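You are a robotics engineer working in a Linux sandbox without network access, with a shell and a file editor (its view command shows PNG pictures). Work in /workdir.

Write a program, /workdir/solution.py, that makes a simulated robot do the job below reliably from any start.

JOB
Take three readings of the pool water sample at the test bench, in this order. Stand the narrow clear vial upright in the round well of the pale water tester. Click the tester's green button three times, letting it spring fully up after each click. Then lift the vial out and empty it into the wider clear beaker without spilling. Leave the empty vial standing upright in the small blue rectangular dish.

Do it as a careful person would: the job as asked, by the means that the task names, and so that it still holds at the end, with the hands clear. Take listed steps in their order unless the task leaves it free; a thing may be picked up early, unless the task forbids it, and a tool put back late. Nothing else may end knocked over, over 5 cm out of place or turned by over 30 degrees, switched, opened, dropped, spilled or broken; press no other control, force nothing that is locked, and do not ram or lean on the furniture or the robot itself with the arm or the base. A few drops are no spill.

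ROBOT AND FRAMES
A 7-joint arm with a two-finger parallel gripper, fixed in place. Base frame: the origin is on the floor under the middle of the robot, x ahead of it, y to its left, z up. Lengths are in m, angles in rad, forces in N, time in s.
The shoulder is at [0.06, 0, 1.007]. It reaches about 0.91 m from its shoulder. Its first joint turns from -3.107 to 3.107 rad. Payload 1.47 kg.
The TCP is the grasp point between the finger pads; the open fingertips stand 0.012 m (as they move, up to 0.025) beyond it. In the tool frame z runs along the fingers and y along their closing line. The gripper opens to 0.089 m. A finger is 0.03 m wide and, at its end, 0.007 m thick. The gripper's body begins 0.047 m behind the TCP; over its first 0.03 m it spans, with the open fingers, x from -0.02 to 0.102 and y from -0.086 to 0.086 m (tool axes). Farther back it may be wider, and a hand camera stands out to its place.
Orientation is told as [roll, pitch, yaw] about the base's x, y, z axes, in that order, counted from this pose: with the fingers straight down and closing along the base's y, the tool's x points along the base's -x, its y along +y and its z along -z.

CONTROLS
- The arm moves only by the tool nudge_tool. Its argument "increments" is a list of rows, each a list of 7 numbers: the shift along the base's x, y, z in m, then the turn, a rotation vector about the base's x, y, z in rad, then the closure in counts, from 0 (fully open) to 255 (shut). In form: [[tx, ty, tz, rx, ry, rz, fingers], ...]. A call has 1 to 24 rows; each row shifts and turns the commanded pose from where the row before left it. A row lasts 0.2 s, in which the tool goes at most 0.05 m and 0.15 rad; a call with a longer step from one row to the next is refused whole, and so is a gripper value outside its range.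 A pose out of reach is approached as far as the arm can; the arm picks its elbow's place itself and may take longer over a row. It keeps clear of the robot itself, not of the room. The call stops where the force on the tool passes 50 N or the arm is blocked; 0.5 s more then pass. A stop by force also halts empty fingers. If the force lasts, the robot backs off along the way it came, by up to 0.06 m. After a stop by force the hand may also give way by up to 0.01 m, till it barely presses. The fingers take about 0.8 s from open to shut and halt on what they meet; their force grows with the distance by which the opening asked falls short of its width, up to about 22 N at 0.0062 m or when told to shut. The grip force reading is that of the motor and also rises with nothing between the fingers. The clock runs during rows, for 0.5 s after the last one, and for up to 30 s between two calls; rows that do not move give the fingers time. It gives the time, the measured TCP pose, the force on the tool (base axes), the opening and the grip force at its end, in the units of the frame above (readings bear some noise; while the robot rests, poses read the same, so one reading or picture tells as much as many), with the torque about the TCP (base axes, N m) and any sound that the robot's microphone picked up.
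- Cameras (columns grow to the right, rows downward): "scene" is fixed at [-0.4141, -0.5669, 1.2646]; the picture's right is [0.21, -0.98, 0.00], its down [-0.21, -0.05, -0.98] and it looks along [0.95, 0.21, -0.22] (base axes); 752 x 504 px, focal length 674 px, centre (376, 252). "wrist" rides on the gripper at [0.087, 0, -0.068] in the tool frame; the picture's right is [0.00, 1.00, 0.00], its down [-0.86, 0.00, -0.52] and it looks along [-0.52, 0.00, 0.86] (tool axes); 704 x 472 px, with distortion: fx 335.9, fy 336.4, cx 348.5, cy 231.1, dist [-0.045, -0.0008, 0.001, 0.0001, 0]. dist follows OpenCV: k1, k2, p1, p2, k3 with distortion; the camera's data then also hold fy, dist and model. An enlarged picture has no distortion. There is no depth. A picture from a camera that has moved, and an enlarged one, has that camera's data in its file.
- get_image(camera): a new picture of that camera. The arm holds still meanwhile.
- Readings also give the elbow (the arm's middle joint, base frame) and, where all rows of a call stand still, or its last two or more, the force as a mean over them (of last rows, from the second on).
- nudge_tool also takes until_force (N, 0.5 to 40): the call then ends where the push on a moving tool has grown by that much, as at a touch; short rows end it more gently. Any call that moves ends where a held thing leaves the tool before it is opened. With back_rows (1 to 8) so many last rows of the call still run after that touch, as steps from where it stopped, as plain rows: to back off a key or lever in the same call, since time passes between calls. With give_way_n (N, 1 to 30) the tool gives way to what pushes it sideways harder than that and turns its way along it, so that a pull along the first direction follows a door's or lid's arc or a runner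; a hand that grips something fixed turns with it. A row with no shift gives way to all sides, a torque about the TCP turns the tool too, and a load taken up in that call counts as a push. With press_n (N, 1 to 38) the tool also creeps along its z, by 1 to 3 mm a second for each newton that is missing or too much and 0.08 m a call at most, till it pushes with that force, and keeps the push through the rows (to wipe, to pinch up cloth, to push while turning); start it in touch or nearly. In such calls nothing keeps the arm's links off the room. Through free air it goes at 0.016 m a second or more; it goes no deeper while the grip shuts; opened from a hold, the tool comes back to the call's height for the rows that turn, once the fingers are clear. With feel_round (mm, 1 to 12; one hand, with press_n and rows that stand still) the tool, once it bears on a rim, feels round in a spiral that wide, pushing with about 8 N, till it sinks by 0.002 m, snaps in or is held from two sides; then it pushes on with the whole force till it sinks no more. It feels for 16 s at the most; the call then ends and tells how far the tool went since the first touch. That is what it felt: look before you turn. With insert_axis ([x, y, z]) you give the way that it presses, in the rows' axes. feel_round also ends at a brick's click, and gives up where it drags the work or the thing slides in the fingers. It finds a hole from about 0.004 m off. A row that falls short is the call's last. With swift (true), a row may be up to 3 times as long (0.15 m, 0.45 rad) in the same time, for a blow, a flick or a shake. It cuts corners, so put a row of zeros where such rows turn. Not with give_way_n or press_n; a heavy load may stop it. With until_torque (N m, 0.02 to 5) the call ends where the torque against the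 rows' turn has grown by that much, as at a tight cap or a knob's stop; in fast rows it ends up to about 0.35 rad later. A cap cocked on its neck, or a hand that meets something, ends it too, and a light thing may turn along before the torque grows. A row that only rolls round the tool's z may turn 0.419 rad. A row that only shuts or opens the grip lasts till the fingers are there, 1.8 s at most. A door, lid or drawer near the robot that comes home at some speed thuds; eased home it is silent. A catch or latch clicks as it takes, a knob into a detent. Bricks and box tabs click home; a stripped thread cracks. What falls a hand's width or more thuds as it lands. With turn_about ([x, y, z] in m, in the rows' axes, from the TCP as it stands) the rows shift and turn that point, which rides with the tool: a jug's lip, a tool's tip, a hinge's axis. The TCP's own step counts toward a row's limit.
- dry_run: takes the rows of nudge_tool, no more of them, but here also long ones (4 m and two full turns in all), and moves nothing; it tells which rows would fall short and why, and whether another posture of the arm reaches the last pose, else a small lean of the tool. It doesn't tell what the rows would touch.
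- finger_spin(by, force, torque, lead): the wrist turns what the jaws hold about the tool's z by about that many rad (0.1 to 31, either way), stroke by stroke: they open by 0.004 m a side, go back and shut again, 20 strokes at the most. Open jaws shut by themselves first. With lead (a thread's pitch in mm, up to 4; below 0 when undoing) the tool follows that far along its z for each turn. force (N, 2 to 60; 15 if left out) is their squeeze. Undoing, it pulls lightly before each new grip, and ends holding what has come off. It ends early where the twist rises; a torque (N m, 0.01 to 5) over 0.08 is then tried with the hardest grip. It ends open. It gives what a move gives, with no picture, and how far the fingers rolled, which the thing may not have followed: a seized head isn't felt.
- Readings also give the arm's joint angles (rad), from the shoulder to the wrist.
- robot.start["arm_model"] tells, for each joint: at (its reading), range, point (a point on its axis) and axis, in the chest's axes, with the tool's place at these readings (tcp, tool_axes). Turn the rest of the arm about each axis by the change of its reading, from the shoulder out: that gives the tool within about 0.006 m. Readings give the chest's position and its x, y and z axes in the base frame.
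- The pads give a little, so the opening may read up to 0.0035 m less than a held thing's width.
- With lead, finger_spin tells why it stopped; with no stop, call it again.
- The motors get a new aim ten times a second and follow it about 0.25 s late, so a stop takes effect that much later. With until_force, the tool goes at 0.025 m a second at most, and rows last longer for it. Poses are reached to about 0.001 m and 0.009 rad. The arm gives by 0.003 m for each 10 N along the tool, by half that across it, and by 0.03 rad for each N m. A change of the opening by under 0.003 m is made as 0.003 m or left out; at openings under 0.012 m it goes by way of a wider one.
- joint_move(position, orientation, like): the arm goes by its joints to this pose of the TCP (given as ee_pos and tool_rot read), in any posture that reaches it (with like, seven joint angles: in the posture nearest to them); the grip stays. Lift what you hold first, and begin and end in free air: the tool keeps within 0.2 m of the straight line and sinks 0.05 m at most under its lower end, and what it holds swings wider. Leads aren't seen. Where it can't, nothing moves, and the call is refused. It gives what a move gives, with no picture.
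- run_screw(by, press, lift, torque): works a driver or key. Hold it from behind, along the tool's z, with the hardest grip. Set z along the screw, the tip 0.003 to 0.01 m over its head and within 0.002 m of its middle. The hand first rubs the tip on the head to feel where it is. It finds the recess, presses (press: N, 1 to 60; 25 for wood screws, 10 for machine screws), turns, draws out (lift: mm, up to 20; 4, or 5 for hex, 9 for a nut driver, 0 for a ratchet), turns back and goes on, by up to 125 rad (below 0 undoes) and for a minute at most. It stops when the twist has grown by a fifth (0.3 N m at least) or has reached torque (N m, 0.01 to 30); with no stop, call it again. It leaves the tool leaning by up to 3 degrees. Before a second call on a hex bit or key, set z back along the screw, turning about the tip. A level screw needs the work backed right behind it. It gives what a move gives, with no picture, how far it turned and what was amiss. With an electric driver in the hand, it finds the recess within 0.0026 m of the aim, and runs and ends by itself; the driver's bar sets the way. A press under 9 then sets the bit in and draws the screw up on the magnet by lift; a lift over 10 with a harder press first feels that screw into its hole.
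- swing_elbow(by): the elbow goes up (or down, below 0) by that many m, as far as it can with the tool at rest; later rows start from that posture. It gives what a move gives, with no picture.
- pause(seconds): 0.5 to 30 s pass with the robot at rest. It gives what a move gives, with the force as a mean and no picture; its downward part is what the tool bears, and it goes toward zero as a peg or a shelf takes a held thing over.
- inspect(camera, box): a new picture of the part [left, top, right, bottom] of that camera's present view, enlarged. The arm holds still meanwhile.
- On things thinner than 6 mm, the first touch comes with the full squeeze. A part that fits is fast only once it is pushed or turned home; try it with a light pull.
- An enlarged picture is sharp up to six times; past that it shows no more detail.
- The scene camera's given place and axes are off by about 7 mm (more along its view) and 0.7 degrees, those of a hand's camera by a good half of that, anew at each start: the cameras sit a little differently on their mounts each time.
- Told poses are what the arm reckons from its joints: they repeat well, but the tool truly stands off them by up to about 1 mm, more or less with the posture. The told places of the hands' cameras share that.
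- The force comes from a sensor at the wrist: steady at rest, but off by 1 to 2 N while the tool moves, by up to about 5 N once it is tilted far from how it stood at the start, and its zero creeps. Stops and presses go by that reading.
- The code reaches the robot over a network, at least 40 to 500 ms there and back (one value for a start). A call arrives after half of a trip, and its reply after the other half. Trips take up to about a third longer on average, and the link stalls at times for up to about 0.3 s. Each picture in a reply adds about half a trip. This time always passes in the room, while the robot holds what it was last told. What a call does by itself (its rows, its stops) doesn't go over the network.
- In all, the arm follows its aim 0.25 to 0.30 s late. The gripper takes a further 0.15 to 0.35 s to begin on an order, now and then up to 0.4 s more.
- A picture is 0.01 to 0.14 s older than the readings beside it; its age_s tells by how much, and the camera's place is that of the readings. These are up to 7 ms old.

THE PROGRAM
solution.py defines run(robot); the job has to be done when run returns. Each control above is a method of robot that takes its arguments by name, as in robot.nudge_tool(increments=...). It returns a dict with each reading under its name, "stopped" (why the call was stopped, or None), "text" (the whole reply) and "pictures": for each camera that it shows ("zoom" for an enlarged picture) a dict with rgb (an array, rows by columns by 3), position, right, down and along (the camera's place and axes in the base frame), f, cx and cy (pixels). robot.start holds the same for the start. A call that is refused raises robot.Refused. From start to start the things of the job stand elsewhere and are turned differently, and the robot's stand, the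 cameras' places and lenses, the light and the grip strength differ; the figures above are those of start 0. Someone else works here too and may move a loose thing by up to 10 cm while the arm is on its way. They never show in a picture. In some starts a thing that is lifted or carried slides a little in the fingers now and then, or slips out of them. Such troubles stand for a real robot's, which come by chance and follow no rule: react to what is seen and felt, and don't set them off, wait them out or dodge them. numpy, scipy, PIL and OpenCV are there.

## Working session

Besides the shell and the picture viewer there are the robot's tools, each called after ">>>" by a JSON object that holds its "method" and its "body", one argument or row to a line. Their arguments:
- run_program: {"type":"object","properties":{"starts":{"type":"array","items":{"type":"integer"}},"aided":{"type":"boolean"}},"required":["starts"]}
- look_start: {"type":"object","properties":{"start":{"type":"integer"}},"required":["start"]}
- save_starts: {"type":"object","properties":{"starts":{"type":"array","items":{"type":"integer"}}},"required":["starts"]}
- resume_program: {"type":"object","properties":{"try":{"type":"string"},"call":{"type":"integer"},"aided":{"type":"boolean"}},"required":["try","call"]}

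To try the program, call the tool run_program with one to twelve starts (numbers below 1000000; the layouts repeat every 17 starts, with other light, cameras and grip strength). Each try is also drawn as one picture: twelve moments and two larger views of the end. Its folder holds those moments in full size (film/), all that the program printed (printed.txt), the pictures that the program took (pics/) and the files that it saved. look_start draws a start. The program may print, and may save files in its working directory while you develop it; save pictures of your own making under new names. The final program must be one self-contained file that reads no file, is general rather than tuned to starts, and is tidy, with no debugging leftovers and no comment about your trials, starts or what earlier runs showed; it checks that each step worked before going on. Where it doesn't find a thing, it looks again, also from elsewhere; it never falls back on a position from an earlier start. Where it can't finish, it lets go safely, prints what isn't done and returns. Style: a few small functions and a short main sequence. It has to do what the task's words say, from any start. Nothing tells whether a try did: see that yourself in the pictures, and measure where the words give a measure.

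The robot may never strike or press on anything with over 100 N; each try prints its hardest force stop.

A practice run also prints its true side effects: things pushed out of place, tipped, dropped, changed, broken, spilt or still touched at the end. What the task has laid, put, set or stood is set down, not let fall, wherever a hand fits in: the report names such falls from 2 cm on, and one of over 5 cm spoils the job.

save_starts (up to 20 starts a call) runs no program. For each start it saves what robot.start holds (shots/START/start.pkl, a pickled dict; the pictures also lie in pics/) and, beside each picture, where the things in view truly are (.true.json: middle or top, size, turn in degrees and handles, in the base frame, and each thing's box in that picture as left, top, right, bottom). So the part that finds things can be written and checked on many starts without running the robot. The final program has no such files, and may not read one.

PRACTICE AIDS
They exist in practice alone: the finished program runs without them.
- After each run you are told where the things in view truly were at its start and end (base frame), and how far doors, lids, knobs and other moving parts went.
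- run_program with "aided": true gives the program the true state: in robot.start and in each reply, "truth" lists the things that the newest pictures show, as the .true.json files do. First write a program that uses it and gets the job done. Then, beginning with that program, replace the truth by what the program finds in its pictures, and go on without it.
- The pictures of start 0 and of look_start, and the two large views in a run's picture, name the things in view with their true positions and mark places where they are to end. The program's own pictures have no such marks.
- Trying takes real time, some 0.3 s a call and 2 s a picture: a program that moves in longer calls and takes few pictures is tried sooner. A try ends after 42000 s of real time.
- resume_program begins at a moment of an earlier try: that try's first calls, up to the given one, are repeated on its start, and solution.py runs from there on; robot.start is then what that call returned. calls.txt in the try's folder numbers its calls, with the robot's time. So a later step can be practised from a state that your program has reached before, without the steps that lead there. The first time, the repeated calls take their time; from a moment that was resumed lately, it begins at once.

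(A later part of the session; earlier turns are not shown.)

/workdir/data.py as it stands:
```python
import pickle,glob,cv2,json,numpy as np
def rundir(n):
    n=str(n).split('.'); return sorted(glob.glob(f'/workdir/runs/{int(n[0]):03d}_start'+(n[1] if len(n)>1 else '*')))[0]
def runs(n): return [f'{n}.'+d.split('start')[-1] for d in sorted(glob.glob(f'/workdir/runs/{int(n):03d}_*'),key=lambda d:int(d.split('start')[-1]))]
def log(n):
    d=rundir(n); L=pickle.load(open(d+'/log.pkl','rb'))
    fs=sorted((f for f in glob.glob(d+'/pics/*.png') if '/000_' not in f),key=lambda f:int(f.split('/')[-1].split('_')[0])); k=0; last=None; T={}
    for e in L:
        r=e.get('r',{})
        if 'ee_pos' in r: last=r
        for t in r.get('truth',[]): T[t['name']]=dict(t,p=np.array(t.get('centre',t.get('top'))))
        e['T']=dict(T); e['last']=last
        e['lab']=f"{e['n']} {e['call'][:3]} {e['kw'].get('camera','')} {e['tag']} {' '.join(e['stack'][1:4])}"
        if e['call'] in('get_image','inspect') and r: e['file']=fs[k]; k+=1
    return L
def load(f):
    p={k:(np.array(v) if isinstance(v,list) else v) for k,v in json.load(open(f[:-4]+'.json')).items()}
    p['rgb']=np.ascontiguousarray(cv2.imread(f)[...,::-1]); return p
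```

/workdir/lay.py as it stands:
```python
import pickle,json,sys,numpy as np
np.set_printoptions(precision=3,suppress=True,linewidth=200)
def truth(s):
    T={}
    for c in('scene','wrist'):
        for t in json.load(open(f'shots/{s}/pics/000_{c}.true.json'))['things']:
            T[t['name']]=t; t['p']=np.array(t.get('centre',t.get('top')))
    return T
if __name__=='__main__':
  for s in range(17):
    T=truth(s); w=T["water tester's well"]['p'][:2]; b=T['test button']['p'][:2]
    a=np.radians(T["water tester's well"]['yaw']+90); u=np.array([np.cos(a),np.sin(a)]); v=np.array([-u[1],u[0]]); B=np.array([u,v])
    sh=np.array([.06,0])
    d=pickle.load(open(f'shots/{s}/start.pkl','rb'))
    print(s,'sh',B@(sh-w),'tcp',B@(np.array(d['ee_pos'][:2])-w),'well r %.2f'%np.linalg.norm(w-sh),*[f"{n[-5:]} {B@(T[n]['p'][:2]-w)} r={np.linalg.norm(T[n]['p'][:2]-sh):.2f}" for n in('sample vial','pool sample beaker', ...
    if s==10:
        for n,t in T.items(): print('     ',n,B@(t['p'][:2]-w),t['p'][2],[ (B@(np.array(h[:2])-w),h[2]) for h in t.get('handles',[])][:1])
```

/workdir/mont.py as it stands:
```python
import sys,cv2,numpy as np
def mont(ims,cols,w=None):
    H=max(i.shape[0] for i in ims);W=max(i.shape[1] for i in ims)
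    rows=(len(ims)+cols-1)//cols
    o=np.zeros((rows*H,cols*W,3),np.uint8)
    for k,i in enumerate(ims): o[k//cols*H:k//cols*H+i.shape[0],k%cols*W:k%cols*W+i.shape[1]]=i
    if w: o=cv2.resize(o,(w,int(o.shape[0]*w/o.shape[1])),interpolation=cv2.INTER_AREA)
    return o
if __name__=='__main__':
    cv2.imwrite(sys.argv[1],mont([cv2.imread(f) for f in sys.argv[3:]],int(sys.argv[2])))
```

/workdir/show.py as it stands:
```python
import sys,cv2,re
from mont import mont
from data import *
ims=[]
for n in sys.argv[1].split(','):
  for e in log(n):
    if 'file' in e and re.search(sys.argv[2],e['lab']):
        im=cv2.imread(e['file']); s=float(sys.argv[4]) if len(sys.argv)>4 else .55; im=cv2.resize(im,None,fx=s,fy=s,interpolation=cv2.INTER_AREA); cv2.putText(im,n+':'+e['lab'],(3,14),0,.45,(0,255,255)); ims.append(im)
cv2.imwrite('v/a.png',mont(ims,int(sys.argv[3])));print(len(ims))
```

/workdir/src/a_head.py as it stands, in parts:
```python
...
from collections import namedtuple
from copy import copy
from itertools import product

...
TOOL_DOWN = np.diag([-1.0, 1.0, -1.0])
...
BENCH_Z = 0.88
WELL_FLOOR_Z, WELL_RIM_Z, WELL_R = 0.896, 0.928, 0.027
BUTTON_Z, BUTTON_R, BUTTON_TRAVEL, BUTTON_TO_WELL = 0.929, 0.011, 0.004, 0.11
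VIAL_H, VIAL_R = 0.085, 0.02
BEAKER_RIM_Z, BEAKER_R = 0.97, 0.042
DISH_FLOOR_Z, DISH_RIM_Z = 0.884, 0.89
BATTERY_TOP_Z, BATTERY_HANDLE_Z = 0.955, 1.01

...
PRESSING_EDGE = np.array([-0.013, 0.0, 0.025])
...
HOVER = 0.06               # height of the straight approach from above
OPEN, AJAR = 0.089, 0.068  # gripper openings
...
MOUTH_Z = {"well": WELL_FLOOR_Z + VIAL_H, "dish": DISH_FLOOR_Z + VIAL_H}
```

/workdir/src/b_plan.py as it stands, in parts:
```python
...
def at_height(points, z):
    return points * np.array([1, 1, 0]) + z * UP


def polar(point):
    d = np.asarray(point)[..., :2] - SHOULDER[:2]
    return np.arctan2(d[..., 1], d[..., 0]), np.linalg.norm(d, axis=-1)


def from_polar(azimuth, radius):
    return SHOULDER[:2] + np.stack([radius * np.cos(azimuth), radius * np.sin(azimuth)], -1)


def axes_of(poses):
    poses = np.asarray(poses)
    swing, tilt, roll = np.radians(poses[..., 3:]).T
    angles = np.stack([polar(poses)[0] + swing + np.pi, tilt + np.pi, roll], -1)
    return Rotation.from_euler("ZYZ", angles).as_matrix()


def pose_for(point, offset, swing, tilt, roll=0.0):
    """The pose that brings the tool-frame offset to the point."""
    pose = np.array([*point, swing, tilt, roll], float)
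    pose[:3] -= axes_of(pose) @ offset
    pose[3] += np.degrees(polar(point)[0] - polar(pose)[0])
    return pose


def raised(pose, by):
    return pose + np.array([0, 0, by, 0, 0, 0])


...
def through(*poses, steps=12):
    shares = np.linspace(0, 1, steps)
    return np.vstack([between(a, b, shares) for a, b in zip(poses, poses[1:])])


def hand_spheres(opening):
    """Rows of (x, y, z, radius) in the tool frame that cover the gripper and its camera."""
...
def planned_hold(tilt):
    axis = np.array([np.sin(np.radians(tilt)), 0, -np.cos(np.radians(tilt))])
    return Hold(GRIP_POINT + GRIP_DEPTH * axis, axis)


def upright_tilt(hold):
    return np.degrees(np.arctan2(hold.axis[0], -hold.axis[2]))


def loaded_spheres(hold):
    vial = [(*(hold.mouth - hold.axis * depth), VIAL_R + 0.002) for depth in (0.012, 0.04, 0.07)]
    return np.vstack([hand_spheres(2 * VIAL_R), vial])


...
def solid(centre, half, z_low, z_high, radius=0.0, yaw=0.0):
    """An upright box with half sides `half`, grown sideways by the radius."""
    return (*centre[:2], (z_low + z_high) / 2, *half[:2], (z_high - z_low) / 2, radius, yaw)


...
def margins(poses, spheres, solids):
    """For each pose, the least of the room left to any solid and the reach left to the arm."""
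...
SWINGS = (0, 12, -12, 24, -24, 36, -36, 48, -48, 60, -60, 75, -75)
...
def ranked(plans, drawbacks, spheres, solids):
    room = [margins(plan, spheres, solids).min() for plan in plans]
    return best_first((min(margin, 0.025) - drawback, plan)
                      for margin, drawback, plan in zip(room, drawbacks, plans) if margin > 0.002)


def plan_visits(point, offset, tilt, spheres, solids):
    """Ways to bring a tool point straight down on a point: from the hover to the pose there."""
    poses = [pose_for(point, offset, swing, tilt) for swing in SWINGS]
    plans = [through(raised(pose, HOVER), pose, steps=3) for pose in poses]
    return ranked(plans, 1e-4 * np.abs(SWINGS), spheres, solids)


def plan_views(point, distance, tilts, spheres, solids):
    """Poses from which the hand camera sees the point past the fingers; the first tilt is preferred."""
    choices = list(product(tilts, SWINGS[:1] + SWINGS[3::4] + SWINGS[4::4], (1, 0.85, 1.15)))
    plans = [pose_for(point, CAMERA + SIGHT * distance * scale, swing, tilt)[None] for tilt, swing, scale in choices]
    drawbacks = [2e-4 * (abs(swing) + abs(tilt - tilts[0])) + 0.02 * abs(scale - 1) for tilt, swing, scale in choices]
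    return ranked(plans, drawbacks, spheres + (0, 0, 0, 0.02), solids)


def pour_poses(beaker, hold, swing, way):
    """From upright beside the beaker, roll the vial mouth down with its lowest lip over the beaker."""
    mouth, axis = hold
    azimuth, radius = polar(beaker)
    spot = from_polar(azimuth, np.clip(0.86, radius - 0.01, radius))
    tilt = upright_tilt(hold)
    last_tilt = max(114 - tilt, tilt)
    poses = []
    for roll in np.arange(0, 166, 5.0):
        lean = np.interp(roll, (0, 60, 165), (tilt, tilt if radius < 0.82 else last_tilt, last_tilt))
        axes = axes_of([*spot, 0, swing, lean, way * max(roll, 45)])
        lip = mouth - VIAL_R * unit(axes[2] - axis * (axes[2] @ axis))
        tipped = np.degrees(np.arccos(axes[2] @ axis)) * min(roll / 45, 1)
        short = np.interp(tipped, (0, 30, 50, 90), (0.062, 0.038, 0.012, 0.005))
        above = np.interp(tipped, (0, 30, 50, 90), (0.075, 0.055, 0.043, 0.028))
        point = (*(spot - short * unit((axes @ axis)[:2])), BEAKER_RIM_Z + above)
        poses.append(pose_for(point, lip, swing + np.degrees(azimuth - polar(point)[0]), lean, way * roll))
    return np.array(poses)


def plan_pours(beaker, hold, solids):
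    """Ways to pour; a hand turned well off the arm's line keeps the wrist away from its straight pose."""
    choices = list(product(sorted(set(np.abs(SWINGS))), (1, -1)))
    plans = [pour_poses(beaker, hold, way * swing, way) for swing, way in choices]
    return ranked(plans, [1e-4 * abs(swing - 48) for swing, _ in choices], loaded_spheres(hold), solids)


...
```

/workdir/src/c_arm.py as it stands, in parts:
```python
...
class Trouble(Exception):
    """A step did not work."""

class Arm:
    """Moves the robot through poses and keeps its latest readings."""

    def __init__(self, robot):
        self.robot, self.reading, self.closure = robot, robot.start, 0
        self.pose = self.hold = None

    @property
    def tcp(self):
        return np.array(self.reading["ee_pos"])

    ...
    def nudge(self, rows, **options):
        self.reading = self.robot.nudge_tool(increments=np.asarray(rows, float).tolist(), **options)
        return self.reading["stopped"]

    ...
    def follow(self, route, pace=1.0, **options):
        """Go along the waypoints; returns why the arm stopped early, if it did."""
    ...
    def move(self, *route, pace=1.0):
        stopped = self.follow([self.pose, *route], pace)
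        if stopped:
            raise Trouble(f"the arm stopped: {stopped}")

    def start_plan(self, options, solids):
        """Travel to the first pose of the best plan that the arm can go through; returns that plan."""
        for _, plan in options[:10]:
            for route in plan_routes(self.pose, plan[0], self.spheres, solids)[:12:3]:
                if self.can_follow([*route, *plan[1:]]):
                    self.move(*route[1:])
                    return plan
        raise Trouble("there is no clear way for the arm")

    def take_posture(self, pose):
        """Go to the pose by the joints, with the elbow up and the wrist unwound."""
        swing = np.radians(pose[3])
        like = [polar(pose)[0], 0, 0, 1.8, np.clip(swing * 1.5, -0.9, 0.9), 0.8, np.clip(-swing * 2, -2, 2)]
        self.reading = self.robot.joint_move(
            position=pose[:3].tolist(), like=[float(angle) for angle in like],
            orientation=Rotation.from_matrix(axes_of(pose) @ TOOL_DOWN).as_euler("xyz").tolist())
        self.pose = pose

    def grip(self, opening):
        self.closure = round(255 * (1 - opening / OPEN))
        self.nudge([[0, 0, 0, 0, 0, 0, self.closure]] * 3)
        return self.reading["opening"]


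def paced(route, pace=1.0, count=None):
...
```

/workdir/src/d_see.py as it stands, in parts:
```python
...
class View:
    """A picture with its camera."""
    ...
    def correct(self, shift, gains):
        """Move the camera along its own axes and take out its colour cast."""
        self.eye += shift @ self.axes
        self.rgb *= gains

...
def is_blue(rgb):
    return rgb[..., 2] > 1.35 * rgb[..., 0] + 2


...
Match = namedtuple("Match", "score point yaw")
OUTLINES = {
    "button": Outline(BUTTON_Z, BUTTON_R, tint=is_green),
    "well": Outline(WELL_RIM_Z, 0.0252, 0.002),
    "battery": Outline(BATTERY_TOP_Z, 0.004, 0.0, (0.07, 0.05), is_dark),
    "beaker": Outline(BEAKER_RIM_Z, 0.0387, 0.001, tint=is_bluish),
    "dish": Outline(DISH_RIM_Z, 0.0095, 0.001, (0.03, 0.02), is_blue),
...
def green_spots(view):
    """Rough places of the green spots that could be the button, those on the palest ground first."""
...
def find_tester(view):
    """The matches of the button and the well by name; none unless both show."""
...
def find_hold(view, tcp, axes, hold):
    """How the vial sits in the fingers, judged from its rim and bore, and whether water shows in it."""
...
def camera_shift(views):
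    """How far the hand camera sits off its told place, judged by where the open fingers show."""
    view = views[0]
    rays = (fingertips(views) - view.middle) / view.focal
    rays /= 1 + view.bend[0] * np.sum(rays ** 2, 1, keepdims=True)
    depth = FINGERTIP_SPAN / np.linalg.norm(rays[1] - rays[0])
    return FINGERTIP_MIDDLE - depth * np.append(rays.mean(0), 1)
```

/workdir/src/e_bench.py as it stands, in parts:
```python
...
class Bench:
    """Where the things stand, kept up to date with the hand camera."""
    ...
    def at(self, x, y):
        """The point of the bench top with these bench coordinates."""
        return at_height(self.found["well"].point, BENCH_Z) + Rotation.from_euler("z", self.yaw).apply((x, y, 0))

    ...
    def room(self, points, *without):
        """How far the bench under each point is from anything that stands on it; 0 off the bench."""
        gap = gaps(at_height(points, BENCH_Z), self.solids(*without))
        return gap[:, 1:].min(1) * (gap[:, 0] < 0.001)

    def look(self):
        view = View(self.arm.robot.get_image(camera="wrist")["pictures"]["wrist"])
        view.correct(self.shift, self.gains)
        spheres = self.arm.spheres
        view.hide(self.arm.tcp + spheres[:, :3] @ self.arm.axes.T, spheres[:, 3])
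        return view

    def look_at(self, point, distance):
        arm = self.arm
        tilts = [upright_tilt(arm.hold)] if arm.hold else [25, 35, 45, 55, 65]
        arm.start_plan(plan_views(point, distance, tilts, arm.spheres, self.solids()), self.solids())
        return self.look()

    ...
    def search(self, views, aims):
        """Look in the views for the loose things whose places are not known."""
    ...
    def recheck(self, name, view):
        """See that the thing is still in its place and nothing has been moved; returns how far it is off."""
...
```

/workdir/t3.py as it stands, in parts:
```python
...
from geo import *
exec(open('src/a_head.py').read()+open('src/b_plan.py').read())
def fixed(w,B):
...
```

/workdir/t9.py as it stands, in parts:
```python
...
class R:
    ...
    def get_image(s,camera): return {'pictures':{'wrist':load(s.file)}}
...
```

```bash
cd /workdir && python - <<'E'
p='src/d_see.py'; s=open(p).read()
s=s.replace("rgb[..., 2] > 1.35 * rgb[..., 0] + 2","rgb[..., 2] > 1.22 * rgb[..., 0] + 2")
open(p,'w').write(s)
p='src/b_plan.py'; s=open(p).read()
s=s.replace("above = np.interp(tipped, (0, 30, 50, 90), (0.075, 0.055, 0.043, 0.028))","above = np.interp(tipped, (0, 35, 55, 90), (0.093, 0.08, 0.042, 0.028))")
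s=s.replace("short = np.interp(tipped, (0, 30, 50, 90), (0.062, 0.038, 0.012, 0.005))","short = np.interp(tipped, (0, 35, 55, 90), (0.05, 0.027, 0.011, 0.005))")
s=s.replace("From upright beside the beaker,","From upright just above the beaker's side,")
open(p,'w').write(s)
p='src/a_head.py'; s=open(p).read()
s=s.replace("WELL_FLOOR_Z, WELL_RIM_Z, WELL_R = 0.896, 0.928, 0.027","WELL_FLOOR_Z, WELL_RIM_Z = 0.896, 0.928")
s=s.replace("BEAKER_RIM_Z, BEAKER_R = 0.97, 0.042","BEAKER_RIM_Z = 0.97").replace("BATTERY_TOP_Z, BATTERY_HANDLE_Z = 0.955, 1.01","BATTERY_TOP_Z = 0.955")
open(p,'w').write(s)
p='src/c_arm.py'; s=open(p).read()
s=s.replace('''class Arm:''','''class NoWay(Trouble):
    """The arm can't get there from its present posture."""


class Arm:''').replace('raise Trouble("there is no clear way for the arm")','raise NoWay("there is no clear way for the arm")')
s=s.replace('''    def grip(self, opening):
        self.closure = round(255 * (1 - opening / OPEN))
        self.nudge([[0, 0, 0, 0, 0, 0, self.closure]] * 3)
        return self.reading["opening"]
''','''    def grip(self, opening):
        closure = round(255 * (1 - opening / OPEN))
        if closure != self.closure:
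            self.closure = closure
            self.nudge([[0, 0, 0, 0, 0, 0, closure]] * 4)
''')
open(p,'w').write(s)
E
cat > src/f_job.py <<'E'


# ---------------------------------------------------------------- handling the vial

def plans_for(bench, name, hold):
    """Ways to take the vial, to pour it into the beaker, or to stand it at the named place."""
    place = bench.place(name)
    if name == "beaker":
        return plan_pours(place, hold, bench.solids("vial", "beaker"))
    mouth = at_height(place, MOUTH_Z.get(name, place[2]))
    solids = bench.solids("vial", "well") if np.isclose(mouth[2], MOUTH_Z["well"]) else bench.solids("vial")
    return plan_visits(mouth, hold.mouth, [upright_tilt(hold)], hand_spheres(AJAR), solids)


def choose_hold(bench, tilts, stations):
    """The hold that leaves the most room at all stations; the first tilt is preferred."""
    def merit(tilt):
        options = [plans_for(bench, name, planned_hold(tilt)) for name in stations]
        return sum(plans[0][0] if plans else -1 for plans in options) - 2e-4 * abs(tilt - tilts[0])
    return planned_hold(max(tilts, key=merit))


def pick_up(arm, bench, tilts, onward):
    """Take the vial just under its rim and lift it, in a hold that suits the onward stations."""
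    hold = choose_hold(bench, tilts, [*onward, "vial"])
    arm.grip(AJAR)
    plan = arm.start_plan(plans_for(bench, "vial", hold), bench.solids())
    plan[:, :3] += bench.recheck("vial", bench.look())
    arm.move(*plan, pace=0.4)
    plan[:, :3] += bench.recheck("vial", bench.look())
    arm.move(plan[-1])
    arm.grip(2 * VIAL_R + 0.008)
    arm.grip(0)
    if not arm.gripping:
        raise Trouble("the fingers did not close on the vial")
    arm.hold = hold
    del bench.found["vial"]
    arm.move(plan[0], pace=0.4)
    measure_hold(arm, bench.look())


def measure_hold(arm, view):
    """See how the vial sits in the fingers now; returns whether water shows in it."""
    if not arm.gripping:
        raise Trouble("the vial has left the fingers")
    arm.hold, water = find_hold(view, arm.tcp, arm.axes, arm.hold)
    return water


def carry_to(arm, bench, name):
    """Bring the vial upright over the named place; returns the way down and the view from there."""
    arm.start_plan(plans_for(bench, name, arm.hold), bench.solids())
    view = bench.look()
    measure_hold(arm, view)
    return arm.start_plan(plans_for(bench, name, arm.hold), bench.solids()), view


def set_down(arm, bench, plan):
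    """Lower the vial until it is felt to stand, let go, and see it stand there."""
    mouth = plan[-1, :3] + axes_of(plan[-1]) @ arm.hold.mouth
    arm.move(raised(plan[-1], 0.045), pace=0.4)
    touched = arm.follow([arm.pose, raised(plan[-1], -0.01)], 0.15, until_force=4)
    height = arm.tcp[2] - plan[-1, 2]
    if not (touched and arm.gripping and height < 0.005):
        raise Trouble("the vial did not come down on its foot")
    arm.grip(AJAR)
    arm.hold, bench.found["vial"] = None, Match(0, mouth, 0)
    arm.move(plan[0], pace=0.4)
    bench.recheck("vial", bench.look())


# ---------------------------------------------------------------- the steps

def lookout(azimuth):
    return np.array([*from_polar(azimuth, 0.42), 1.22, 0, 50, 0])


def locate_tester(arm, bench):
    """Turn to where the scene camera shows a green spot, else round the room, until the tester is seen."""
    spots = green_spots(View(arm.robot.get_image(camera="scene")["pictures"]["scene"]))
    for azimuth in [polar(spot)[0] for spot in spots[:2]] + [-1.4, -0.7, 0, 0.7, 1.4]:
        arm.take_posture(lookout(azimuth))
        bench.found = find_tester(bench.look())
        if bench.found:
            return
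    raise Trouble("the tester is nowhere to be seen")


def survey(arm, bench):
    """Look at the tester and round it, calibrate the camera on these views, and find the things in them."""
    aims = [bench.at(x, y) for x, y in ((-0.03, 0), (-0.13, -0.22), (0.14, -0.22), (0.14, 0.22), (-0.13, 0.22))]
    views = [bench.look_at(aim, distance) for aim, distance in zip(aims, (0.3, 0.42, 0.42, 0.42, 0.42))]
    shift, colour = camera_shift(views), np.median(views[0].rgb, (0, 1))
    gains = colour.mean() / colour
    for view in views:
        view.correct(shift, gains)
    tester = find_tester(views[0])
    if not tester:
        raise Trouble("the tester does not show from close by")
    bench.found, bench.shift, bench.gains = tester, shift, gains
    bench.search(views, aims)


def load_tester(arm, bench):
    bench.place("beaker")
    if not arm.hold:
        pick_up(arm, bench, (40, 30, 45, 50, 55, 60), ["well"])
    plan, _ = carry_to(arm, bench, "well")
    set_down(arm, bench, plan)


def click(arm, bench):
    """Press the button with the shut fingertips until it is heard or felt to go home, and lift off."""
    arm.grip(0)
    options = plan_visits(bench.place("button"), PRESSING_EDGE, (15, 25, 35), arm.spheres, bench.solids("tester"))
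    plan = arm.start_plan(options, bench.solids())
    arm.move(raised(plan[-1], 0.006), pace=0.6)
    at_rest = arm.reading["force"][2]
    for extra in (0.004, 0.007, 0.01):
        arm.follow([arm.pose, raised(plan[-1], -BUTTON_TRAVEL - extra)], 0.15)
        push, sunk = arm.reading["force"][2] - at_rest, plan[-1, 2] - arm.tcp[2]
        clicked = "click" in str(arm.reading.get("heard")) or (push > 5 and sunk > BUTTON_TRAVEL)
        if clicked or push > 25:
            break
    arm.follow([arm.pose, plan[0]], 0.6)
    if not clicked:
        raise Trouble("the button did not click")


def empty_vial(arm, bench):
    """Tip the vial a little to see the beaker, then on past level, let it drain and bring it upright."""
    if not arm.hold:
        pick_up(arm, bench, (50, 45, 55, 60), ["dish", "beaker"])
    plan = arm.start_plan(plans_for(bench, "beaker", arm.hold), bench.solids())
    planned, roll = arm.hold, abs(plan[:, 5])
    try:
        arm.move(*plan[roll <= 45], pace=0.5)
        view = bench.look()
        measure_hold(arm, view)
        plan[:, :3] += bench.recheck("beaker", view)
        if np.linalg.norm(arm.hold.mouth - planned.mouth) > 0.005 or arm.hold.axis @ planned.axis < 0.99:
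            raise Trouble("the vial has slid in the fingers")
        arm.move(*plan[roll > 45], pace=0.5)
        arm.robot.pause(seconds=2)
    finally:
        arm.move(*plan[roll <= abs(arm.pose[5])][::-1], pace=0.8)
    if measure_hold(arm, bench.look()):
        raise Trouble("there is still water in the vial")


def park_vial(arm, bench):
    if not arm.hold:
        pick_up(arm, bench, (50, 45, 55, 60), ["dish"])
    bench.recheck("dish", bench.look_at(bench.place("dish"), 0.27))
    plan, view = carry_to(arm, bench, "dish")
    if is_blue(view.plan(bench.place("dish"), 0.012, 0.001)[1]).mean() < 0.7:
        raise Trouble("the dish does not show under the vial")
    set_down(arm, bench, plan)
    bench.recheck("dish", bench.look())


def withdraw(arm, bench):
    """Draw the hand back and up, clear of the bench."""
    azimuth = polar(arm.pose)[0]
    poses = [np.array([*from_polar(azimuth, radius), z, share * arm.pose[3], arm.pose[4], 0])
             for share, (radius, z) in product((0, 1), ((0.45, 1.2), (0.52, 1.15), (0.38, 1.15)))]
    arm.start_plan([(0, pose[None]) for pose in poses], bench.solids())


# ---------------------------------------------------------------- troubles

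def let_go(arm, bench):
    """Stand a held vial on the nearest clear spot of the bench."""
    if arm.hold:
        spots = np.array([bench.at(x, y) for x, y in product(np.arange(-0.24, 0.1, 0.04), np.arange(-0.4, 0.4, 0.04))])
        spots = spots[bench.room(spots) > 0.08]
        if "dish" in bench.found:
            spots = spots[np.linalg.norm(spots - bench.place("dish"), axis=1) > 0.09]
        bench.found["spot"] = Match(0, spots[np.argmin(np.linalg.norm(spots - arm.tcp, axis=1))], 0)
        set_down(arm, bench, carry_to(arm, bench, "spot")[0])


def recover(arm, bench, trouble):
    """Get the hand free and upright above the things; an arm that found no way also unwinds."""
    if not arm.gripping:
        arm.hold = None
        if arm.closure == 255:
            arm.grip(AJAR)
    if bench.found:
        clear = raised(arm.pose, max(1.03 - arm.pose[2], 0))
        arm.follow([arm.pose, clear, clear * (1, 1, 1, 1, 1, 0)], 0.5)
        if isinstance(trouble, NoWay):
            let_go(arm, bench)
            withdraw(arm, bench)
            arm.take_posture(lookout(polar(bench.place("well"))[0]))


def attempt(step, arm, bench):
    """Try the step a few times; returns whether it worked."""
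    trouble = None
    for _ in range(6):
        try:
            if trouble:
                recover(arm, bench, trouble)
            step(arm, bench)
            return True
        except (Trouble, arm.robot.Refused) as error:
            trouble = error
            print(f"{step.__name__}: {error}")
    return False


def run(robot):
    arm = Arm(robot)
    bench = Bench(arm)
    steps = [locate_tester, survey, load_tester, click, click, click, empty_vial, park_vial]
    while steps and attempt(steps[0], arm, bench):
        steps.pop(0)
    if bench.found:
        attempt(let_go, arm, bench)
        attempt(withdraw, arm, bench)
    print("Not done: " + ", ".join(step.__name__ for step in steps) if steps else "Done.")
E
python - <<'E'
p='/workdir/src/b_plan.py'; s=open(p).read()
a=s.index('def plan_visits'); b=s.index('def plan_views')
s=s[:a]+'''def plan_visits(point, offset, tilts, spheres, solids):
    """Ways to bring a tool point straight down on a point, from the hover on; the first tilt is preferred."""
    choices = list(product(tilts, SWINGS))
    poses = [pose_for(point, offset, swing, tilt) for tilt, swing in choices]
    drawbacks = [1e-4 * abs(swing) + 2e-4 * abs(tilt - tilts[0]) for tilt, swing in choices]
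    return ranked([through(raised(pose, HOVER), pose, steps=3) for pose in poses], drawbacks, spheres, solids)


'''+s[b:]
open(p,'w').write(s)
E
cat > src/z_rec.py <<'E'


_run = run
class _Rec:
    def __init__(s, robot):
        s._r=robot; s.start=robot.start; s.Refused=robot.Refused; s.log=[]; s.tag=''
    def __getattr__(s, name):
        def call(**kw):
            import sys
            f=sys._getframe(1); st=[]; B=None
            while f and len(st)<9:
                st.append(f.f_code.co_name); B=B or f.f_locals.get('bench'); f=f.f_back
            e=dict(n=len(s.log)+1,call=name,kw=kw,tag=s.tag,stack=st); s.log.append(e)
            if B: e.update(found={k:tuple(m) for k,m in B.found.items()},hold=B.arm.hold and tuple(B.arm.hold),pose=B.arm.pose,shift=B.shift,gains=B.gains)
            r=getattr(s._r,name)(**kw)
            e['r']={k:v for k,v in r.items() if k!='pictures'}
            return r
        return call
def run(robot):
    import pickle,builtins,traceback
    r=_Rec(robot)
    globals()['print']=lambda *a: builtins.print(len(r.log),*[str(x)[:90] for x in a])
    try: _run(r)
    except Exception: builtins.print(traceback.format_exc()[-400:])
    finally: pickle.dump(r.log,open('log.pkl','wb'))
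E
cat > build.sh <<'E'
cd /workdir; cat src/a_head.py src/b_plan.py src/c_arm.py src/d_see.py src/e_bench.py src/f_job.py > solution.py
[ "$1" = final ] || cat src/z_rec.py >> solution.py
python -m py_compile solution.py; wc -l solution.py
E
sh build.sh
cat > t12.py <<'E'
from solution import *
from lay import truth
np.set_printoptions(precision=3,suppress=True,linewidth=200)
def mk(s):
    T=truth(s); B=Bench(None)
    for k,n in {'vial':'sample vial','beaker':'pool sample beaker','dish':'reagent dish','battery':'golf trolley battery','well':"water tester's well",'button':'test button'}.items():
        if n in T: B.found[k]=Match(1,at_height(T[n]['p'],OUTLINES[k].z),np.radians(T[n].get('yaw',0)))
    return B
if __name__=='__main__':
  for s in range(17):
    B=mk(s); h1=choose_hold(B,(40,30,45,50,55,60),['well','vial']); o=[plans_for(B,k,h1) for k in('vial','well')]
    B.found['vial']=Match(1,at_height(B.place('well'),MOUTH_Z['well']),0)
    h2=choose_hold(B,(50,45,55,60),['dish','beaker','vial']); o+=[plans_for(B,k,h2) for k in('vial','beaker','dish')]
    print(s,round(upright_tilt(h1)),round(upright_tilt(h2)),[(len(x),round(x[0][0]*1e3),round(x[0][1][0,3])) if x else None for x in o],'beaker room %.3f'%margins(o[3][0][1],loaded_spheres(h2),[solid(B.place('beaker'),(0,0),.88,.97,.04)]).min())
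E
time python t12.py
```

```text
896 solution.py
0 45 50 [(5, 24, 12), (13, 25, 0), (13, 25, 0), (8, 21, 20), (8, 20, 49)] beaker room 0.011
1 40 50 [(12, 25, 0), (13, 25, 0), (13, 25, 0), (13, 25, 44), (11, 25, 0)] beaker room 0.013
2 40 50 [(4, 18, 61), (13, 25, 0), (13, 25, 0), (14, 25, 44), (6, 19, 61)] beaker room 0.013
3 40 55 [(13, 25, 0), (13, 25, 0), (13, 25, 0), (7, 19, -7), (9, 25, 0)] beaker room 0.012
4 40 60 [(6, 20, 49), (13, 25, 0), (13, 25, 0), (12, 20, -45), (4, 18, 76)] beaker room 0.011
5 40 50 [(5, 25, 0), (13, 25, 0), (13, 25, 0), (14, 25, 44), (7, 25, 0)] beaker room 0.013
6 45 50 [(7, 21, 36), (5, 25, 0), (7, 25, 0), (10, 24, 32), (13, 25, 0)] beaker room 0.011
7 40 45 [(9, 25, 0), (13, 25, 0), (13, 25, 0), (14, 25, 43), (10, 21, 37)] beaker room 0.013
8 40 60 [(13, 25, 0), (13, 25, 0), (13, 24, -12), (12, 20, 45), (13, 25, 0)] beaker room 0.011
9 40 50 [(7, 20, 49), (11, 25, 0), (11, 25, 0), (14, 25, 42), (11, 25, 0)] beaker room 0.013
10 40 55 [(8, 25, 0), (13, 25, 0), (13, 25, 0), (11, 25, 44), (7, 25, 0)] beaker room 0.012
11 40 55 [(13, 25, 0), (13, 25, 0), (13, 25, 0), (14, 23, 44), (4, 19, -61)] beaker room 0.012
12 40 50 [(11, 25, 0), (13, 25, 0), (13, 25, 0), (6, 13, -20), (11, 25, 0)] beaker room 0.011
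13 40 55 [(11, 25, 0), (13, 25, 0), (13, 25, 0), (7, 17, -32), (9, 25, 0)] beaker room 0.012
14 40 55 [(13, 25, 0), (13, 25, 0), (13, 25, 0), (12, 24, 44), (13, 25, 0)] beaker room 0.012
15 30 50 [(13, 25, 0), (13, 25, 0), (13, 25, 0), (14, 25, 43), (4, 18, 76)] beaker room 0.013
16 40 50 [(13, 25, 0), (9, 25, 0), (11, 25, 0), (12, 25, 44), (13, 25, 0)] beaker room 0.013
real	0m5.797s
user	0m5.810s
sys	0m0.176s
```

>>> {"method": "run_program", "body": {
  "starts": [102,105,109]
}}

```text
start 102: the program ran to its end; ended at 1 s after 12 calls; force stops 0; side effects: none; picture: runs/007_start102/film.png
truly, at the start (base frame, m): sample vial middle [0.451, -0.745, 0.923], turned 180.0 degrees; water tester's well top [0.42, -0.595, 0.895], turned 180.0 degrees; test button middle [0.42, -0.485, 0.925], slid to -0.0 (shut 0.0, open 0.004); pool sample beaker middle [0.564, -0.693, 0.925], turned 118.0 degrees; reagent dish middle [0.322, -0.331, 0.885], turned -69.0 degrees
truly, at the end (base frame, m): sample vial middle [0.451, -0.745, 0.923], turned 180.0 degrees; water tester's well top [0.42, -0.595, 0.895], turned 180.0 degrees; test button middle [0.42, -0.485, 0.925], slid to -0.0 (shut 0.0, open 0.004); pool sample beaker middle [0.564, -0.693, 0.925], turned 118.0 degrees; reagent dish middle [0.322, -0.331, 0.885], turned -69.0 degrees
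truly, parts that move: test button slides from 0 (shut) to 4 (open) mm: -0 at the start, -0 to -0 on the way, -0 at the end
2 locate_tester: it found no way there; nothing moved
4 locate_tester: it found no way there; nothing moved
6 locate_tester: it found no way there; nothing moved
8 locate_tester: it found no way there; nothing moved
10 locate_tester: it found no way there; nothing moved
12 locate_tester: it found no way there; nothing moved
12 Not done: locate_tester, survey, load_tester, click, click, click, empty_vial, park_vial

start 105: the program ran to its end; ended at 176 s after 93 calls; force stops 0; side effects: none; picture: runs/007_start105/film.png
truly, at the start (base frame, m): sample vial middle [0.287, 0.585, 0.923], turned -7.0 degrees; water tester's well top [0.477, 0.435, 0.895], turned -45.0 degrees; test button middle [0.4, 0.357, 0.925], slid to -0.0 (shut 0.0, open 0.004); pool sample beaker middle [0.26, 0.752, 0.925], turned -108.0 degrees; reagent dish middle [0.75, 0.415, 0.885], turned 165.0 degrees
truly, at the end (base frame, m): sample vial middle [0.748, 0.415, 0.927], turned -43.0 degrees; water tester's well top [0.477, 0.435, 0.895], turned -45.0 degrees; test button middle [0.4, 0.357, 0.925], slid to -0.0 (shut 0.0, open 0.004); pool sample beaker middle [0.26, 0.752, 0.925], turned -108.0 degrees; reagent dish middle [0.75, 0.415, 0.885], turned 165.0 degrees
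truly, parts that move: test button slides from 0 (shut) to 4 (open) mm: -0 at the start, -0 to 4 on the way, -0 at the end; unions drawer slides from 0 (shut) to 121 (open) mm: 0 at the start, 0 to 0 on the way, 0 at the end; caps drawer slides from 0 (shut) to 121 (open) mm: 0 at the start, 0 to 0 on the way, 0 at the end; corks drawer slides from 0 (shut) to 121 (open) mm: 0 at the start, 0 to 0 on the way, 0 at the end; keys drawer slides from 0 (shut) to 121 (open) mm: 0 at the start, 0 to 0 on the way, 0 at the end; pins drawer slides from 0 (shut) to 121 (open) mm: 0 at the start, 0 to 0 on the way, 0 at the end; can press lever turns from 0 (shut) to 80 (open) degrees: -0 at the start, -0 to -0 on the way, -0 at the end; bulbs drawer slides from 0 (shut) to 121 (open) mm: 0 at the start, 0 to 0 on the way, 0 at the end
93 Done.

start 109: the program ran to its end; ended at 178 s after 93 calls; force stops 0; side effects: none; picture: runs/007_start109/film.png
truly, at the start (base frame, m): sample vial middle [0.784, 0.249, 0.923], turned 62.0 degrees; water tester's well top [0.718, -0.123, 0.895], turned -135.0 degrees; test button middle [0.64, -0.046, 0.925], slid to -0.0 (shut 0.0, open 0.004); pool sample beaker middle [0.65, 0.059, 0.925], turned 66.0 degrees; reagent dish middle [0.489, -0.075, 0.885], turned 87.0 degrees
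truly, at the end (base frame, m): sample vial middle [0.489, -0.078, 0.927], turned 65.0 degrees; water tester's well top [0.718, -0.123, 0.895], turned -135.0 degrees; test button middle [0.64, -0.046, 0.925], slid to -0.0 (shut 0.0, open 0.004); pool sample beaker middle [0.65, 0.059, 0.925], turned 66.0 degrees; reagent dish middle [0.489, -0.075, 0.885], turned 87.0 degrees; golf trolley battery middle [0.407, -0.322, 0.945], turned -135.0 degrees
truly, parts that move: test button slides from 0 (shut) to 4 (open) mm: -0 at the start, -0 to 4 on the way, -0 at the end; unions drawer slides from 0 (shut) to 121 (open) mm: 0 at the start, 0 to 0 on the way, 0 at the end; caps drawer slides from 0 (shut) to 121 (open) mm: 0 at the start, 0 to 0 on the way, 0 at the end; corks drawer slides from 0 (shut) to 121 (open) mm: 0 at the start, 0 to 0 on the way, 0 at the end; keys drawer slides from 0 (shut) to 121 (open) mm: 0 at the start, 0 to 0 on the way, 0 at the end; can press lever turns from 0 (shut) to 80 (open) degrees: -0 at the start, -0 to -0 on the way, -0 at the end
93 Done.
```

View /workdir/runs/007_start105/film.png

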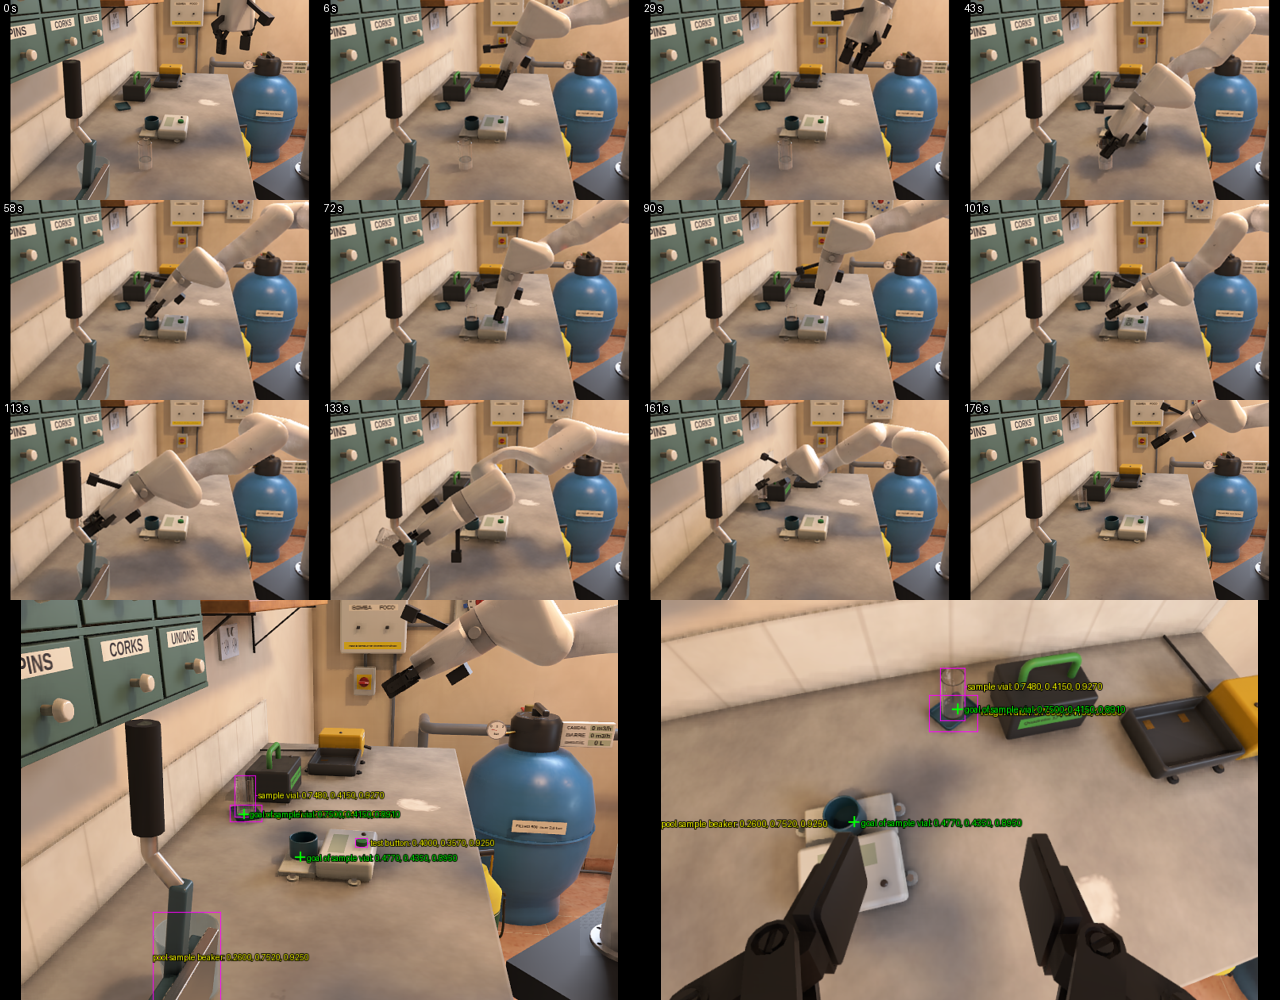

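```bash
cd /workdir && cat > calls.py <<'E'
import sys,re
from data import *
np.set_printoptions(precision=3,suppress=True,linewidth=220)
for n in sys.argv[1].split(','):
  for e in log(n):
    r=e.get('r',{}); st=[s for s in e['stack'][1:] if s not in('nudge','follow','attempt','run','<module>','move')][:3]
    lab=f"{e['n']} {e['call'][:3]} {'<'.join(st)}"
    if len(sys.argv)>3 and not int(sys.argv[3])<=e['n']<=int(sys.argv[4]): continue
    if re.search(sys.argv[2],lab):
        if 'ee_pos' in r: print(lab,r['time_s'],np.array(r['ee_pos']),'F',r['force'],'o',r['opening'],'q',np.round(r['joint angles'],1),r.get('heard') or '',(r.get('stopped') or '')[:60])
        else: print(lab,r.get('text','REFUSED')[:100] if e['call']!='get_image' else '')
E
python calls.py 7.105 'nud (click|set_down|empty)|joi'; python show.py 7.105 'get wrist' 5 .42
```

```text
2 joi locate_tester<_run_code<_run_module_as_main 3.4 [0.355 0.3   1.22 ] F [-0.3, -0.1, -0.5] o 0.0888 q [ 0.8 -0.8  0.   2.4  0.   0.7 -0. ]  
35 nud set_down<load_tester 54.5 [0.472 0.43  1.011] F [-0.1, -0.1, -0.7] o 0.0393 q [ 0.7  0.   0.1  2.2 -0.   0.2  0. ]  
36 nud set_down<load_tester<_run_code 58.1 [0.473 0.429 0.967] F [-0.3, -0.1, 0.3] o 0.0393 q [ 0.7  0.1  0.1  2.3  0.   0.1 -0. ]  stopped in row 14: the force on the tool changed by as much 
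38 nud set_down<load_tester 62.6 [0.472 0.429 1.026] F [-0.3, -0.1, -0.3] o 0.0684 q [ 0.7  0.   0.1  2.2 -0.   0.2  0. ]  
43 nud click<_run_code 70.4 [0.404 0.361 0.962] F [0.2, 0.3, 0.1] o 0.0 q [ 0.7 -0.1  0.1  2.2  0.   0.7 -0. ]  
44 nud click<_run_code<_run_module_as_main 72.4 [0.404 0.363 0.952] F [-1.9, -1.8, 5.0] o 0.0 q [ 0.7 -0.1  0.1  2.2  0.   0.7  0. ] click 
45 nud click<_run_code<_run_module_as_main 74.5 [0.403 0.362 1.014] F [-0.1, 0.2, 0.0] o 0.0 q [ 0.7 -0.1  0.1  2.1  0.   0.9 -0. ]  
48 nud click<_run_code 78.1 [0.404 0.362 0.962] F [-0.1, -0.1, 0.0] o 0.0 q [ 0.7 -0.1  0.1  2.2  0.   0.7 -0. ]  
49 nud click<_run_code<_run_module_as_main 80.1 [0.404 0.363 0.952] F [-1.1, -1.3, 4.1] o 0.0 q [ 0.7 -0.1  0.1  2.2  0.   0.7  0. ] click 
50 nud click<_run_code<_run_module_as_main 82.2 [0.403 0.362 1.013] F [0.0, 0.1, -0.3] o 0.0 q [ 0.7 -0.1  0.1  2.1  0.   0.9 -0. ]  
53 nud click<_run_code 85.8 [0.403 0.362 0.962] F [0.0, 0.3, -0.2] o 0.0 q [ 0.7 -0.1  0.1  2.2  0.   0.7  0. ]  
54 nud click<_run_code<_run_module_as_main 87.7 [0.404 0.363 0.952] F [-1.1, -0.7, 4.1] o 0.0 q [ 0.7 -0.1  0.1  2.2  0.   0.7 -0. ] click 
55 nud click<_run_code<_run_module_as_main 89.9 [0.403 0.362 1.014] F [-0.2, -0.2, -0.1] o 0.0 q [ 0.7 -0.1  0.1  2.1  0.   0.9 -0. ]  
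69 nud empty_vial<_run_code 118.4 [0.309 0.732 1.046] F [-0.1, -0.3, -1.2] o 0.0387 q [ 1.5  0.5 -0.3  1.6 -0.2  0.1 -0.4]  
71 nud empty_vial<_run_code 124.5 [0.294 0.743 1.023] F [-0.4, -0.4, -1.5] o 0.0387 q [ 1.5  0.6 -0.3  1.5 -0.3  0.1 -0.8]  
72 nud empty_vial<_run_code 128.6 [0.277 0.754 1.026] F [0.2, -0.2, -1.0] o 0.0387 q [ 1.4  0.6 -0.2  1.5 -0.8  0.1 -1.4]  
73 nud empty_vial<_run_code 132.8 [0.266 0.757 1.03 ] F [-0.1, -0.7, -1.1] o 0.0387 q [ 1.4  0.6 -0.1  1.5 -1.   0.1 -1.8]  
75 nud empty_vial<_run_code 140.6 [0.293 0.745 1.022] F [0.1, -0.1, -0.8] o 0.0387 q [ 1.4  0.6 -0.2  1.5 -0.5  0.1 -0.8]  
76 nud empty_vial<_run_code 145.8 [0.319 0.72  1.047] F [-0.2, 0.0, -1.1] o 0.0387 q [ 1.6  0.5 -0.4  1.6  0.2  0.1  0.1]  
86 nud set_down<park_vial 161.4 [0.741 0.41  0.997] F [-0.6, 0.3, -0.8] o 0.0387 q [ 0.6  0.7 -0.   1.5 -0.   0.   0. ]  
87 nud set_down<park_vial<_run_code 165.1 [0.741 0.411 0.952] F [-0.3, -0.4, 0.1] o 0.0387 q [ 0.5  0.7  0.   1.5 -0.  -0.1  0. ]  stopped in row 15: the force on the tool changed by as much 
89 nud set_down<park_vial 169.6 [0.741 0.411 1.013] F [0.0, -0.6, -0.7] o 0.0681 q [ 0.5  0.6 -0.   1.5 -0.   0.   0. ]  
20
```

View /workdir/v/a.png

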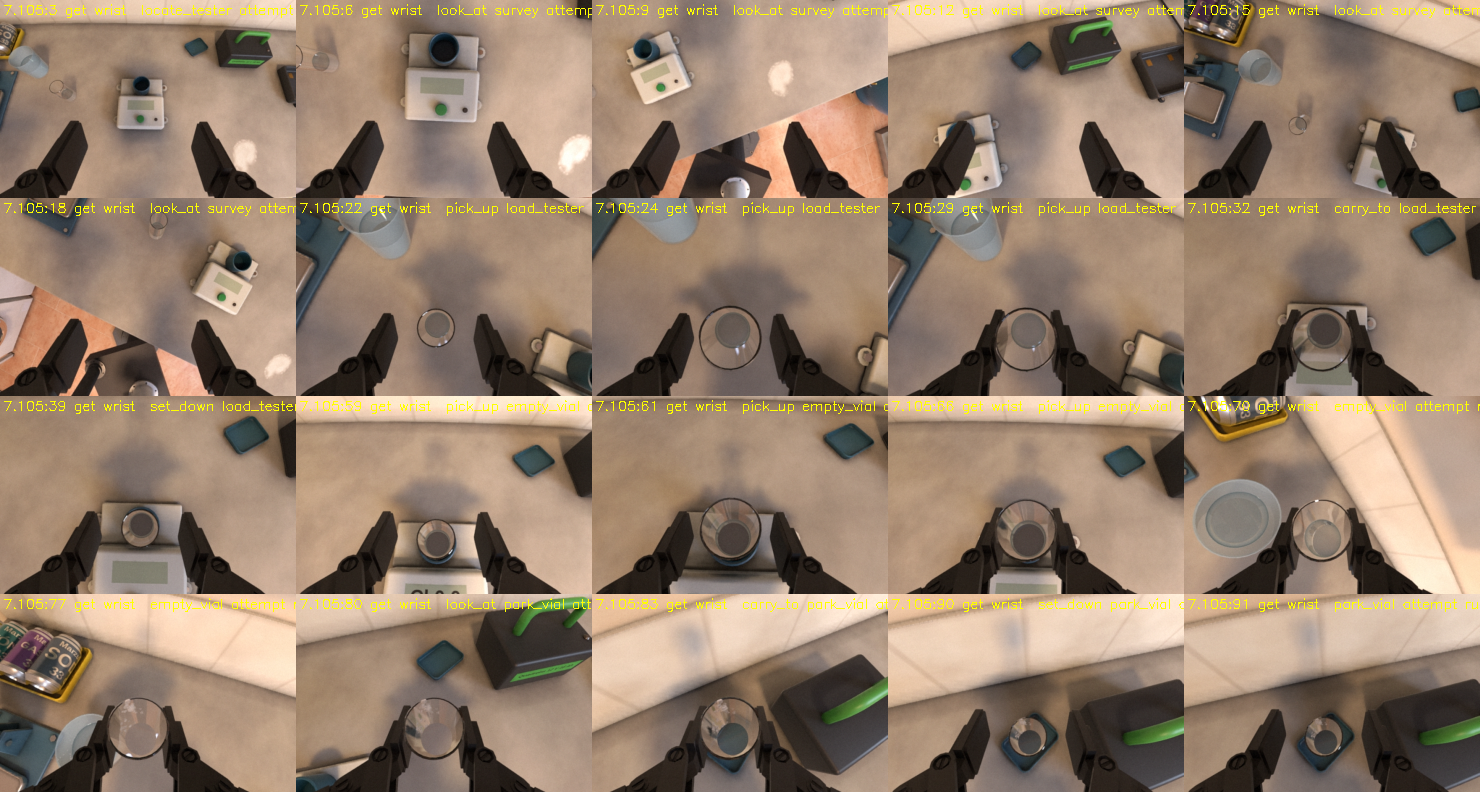

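```bash
cd /workdir && python - <<'E'
p='src/c_arm.py'; s=open(p).read()
a=s.index('    def take_posture'); b=s.index('    def grip(')
s=s[:a]+'''    def unwind(self, azimuth):
        """Go by the joints to a high pose that faces this way, with the elbow up and the wrist unwound."""
        for radius, z, tilt in ((0.36, 1.22, 25), (0.42, 1.22, 50), (0.36, 1.28, 10), (0.42, 1.16, 25)):
            pose = np.array([*from_polar(azimuth, radius), z, 0, tilt, 0])
            turn = Rotation.from_matrix(axes_of(pose) @ TOOL_DOWN).as_euler("xyz")
            with suppress(self.robot.Refused):
                self.reading = self.robot.joint_move(position=pose[:3].tolist(), orientation=turn.tolist(),
                                                     like=[float(azimuth), 0, 0, 1.8, 0, 0.8, 0])
                if np.linalg.norm(self.tcp - pose[:3]) < 0.02:
                    self.pose = pose
                    return
        raise Trouble("the arm can't take its working posture")

'''+s[b:]
open(p,'w').write(s)
p='src/a_head.py'; s=open(p).read()
s=s.replace("from copy import copy\n","from contextlib import suppress\nfrom copy import copy\n")
open(p,'w').write(s)
p='src/f_job.py'; s=open(p).read()
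s=s.replace('''def lookout(azimuth):
    return np.array([*from_polar(azimuth, 0.42), 1.22, 0, 50, 0])


''','')
s=s.replace("        arm.take_posture(lookout(azimuth))\n","        arm.unwind(azimuth)\n        arm.move(np.array([*from_polar(azimuth, 0.42), 1.22, 0, 50, 0]))\n")
s=s.replace('arm.take_posture(lookout(polar(bench.place("well"))[0]))','arm.unwind(polar(bench.place("well"))[0])')
s=s.replace("for extra in (0.004, 0.007, 0.01):","for extra in (0.006, 0.009, 0.012):")
open(p,'w').write(s)
E
sh build.sh
```

```text
898 solution.py
```

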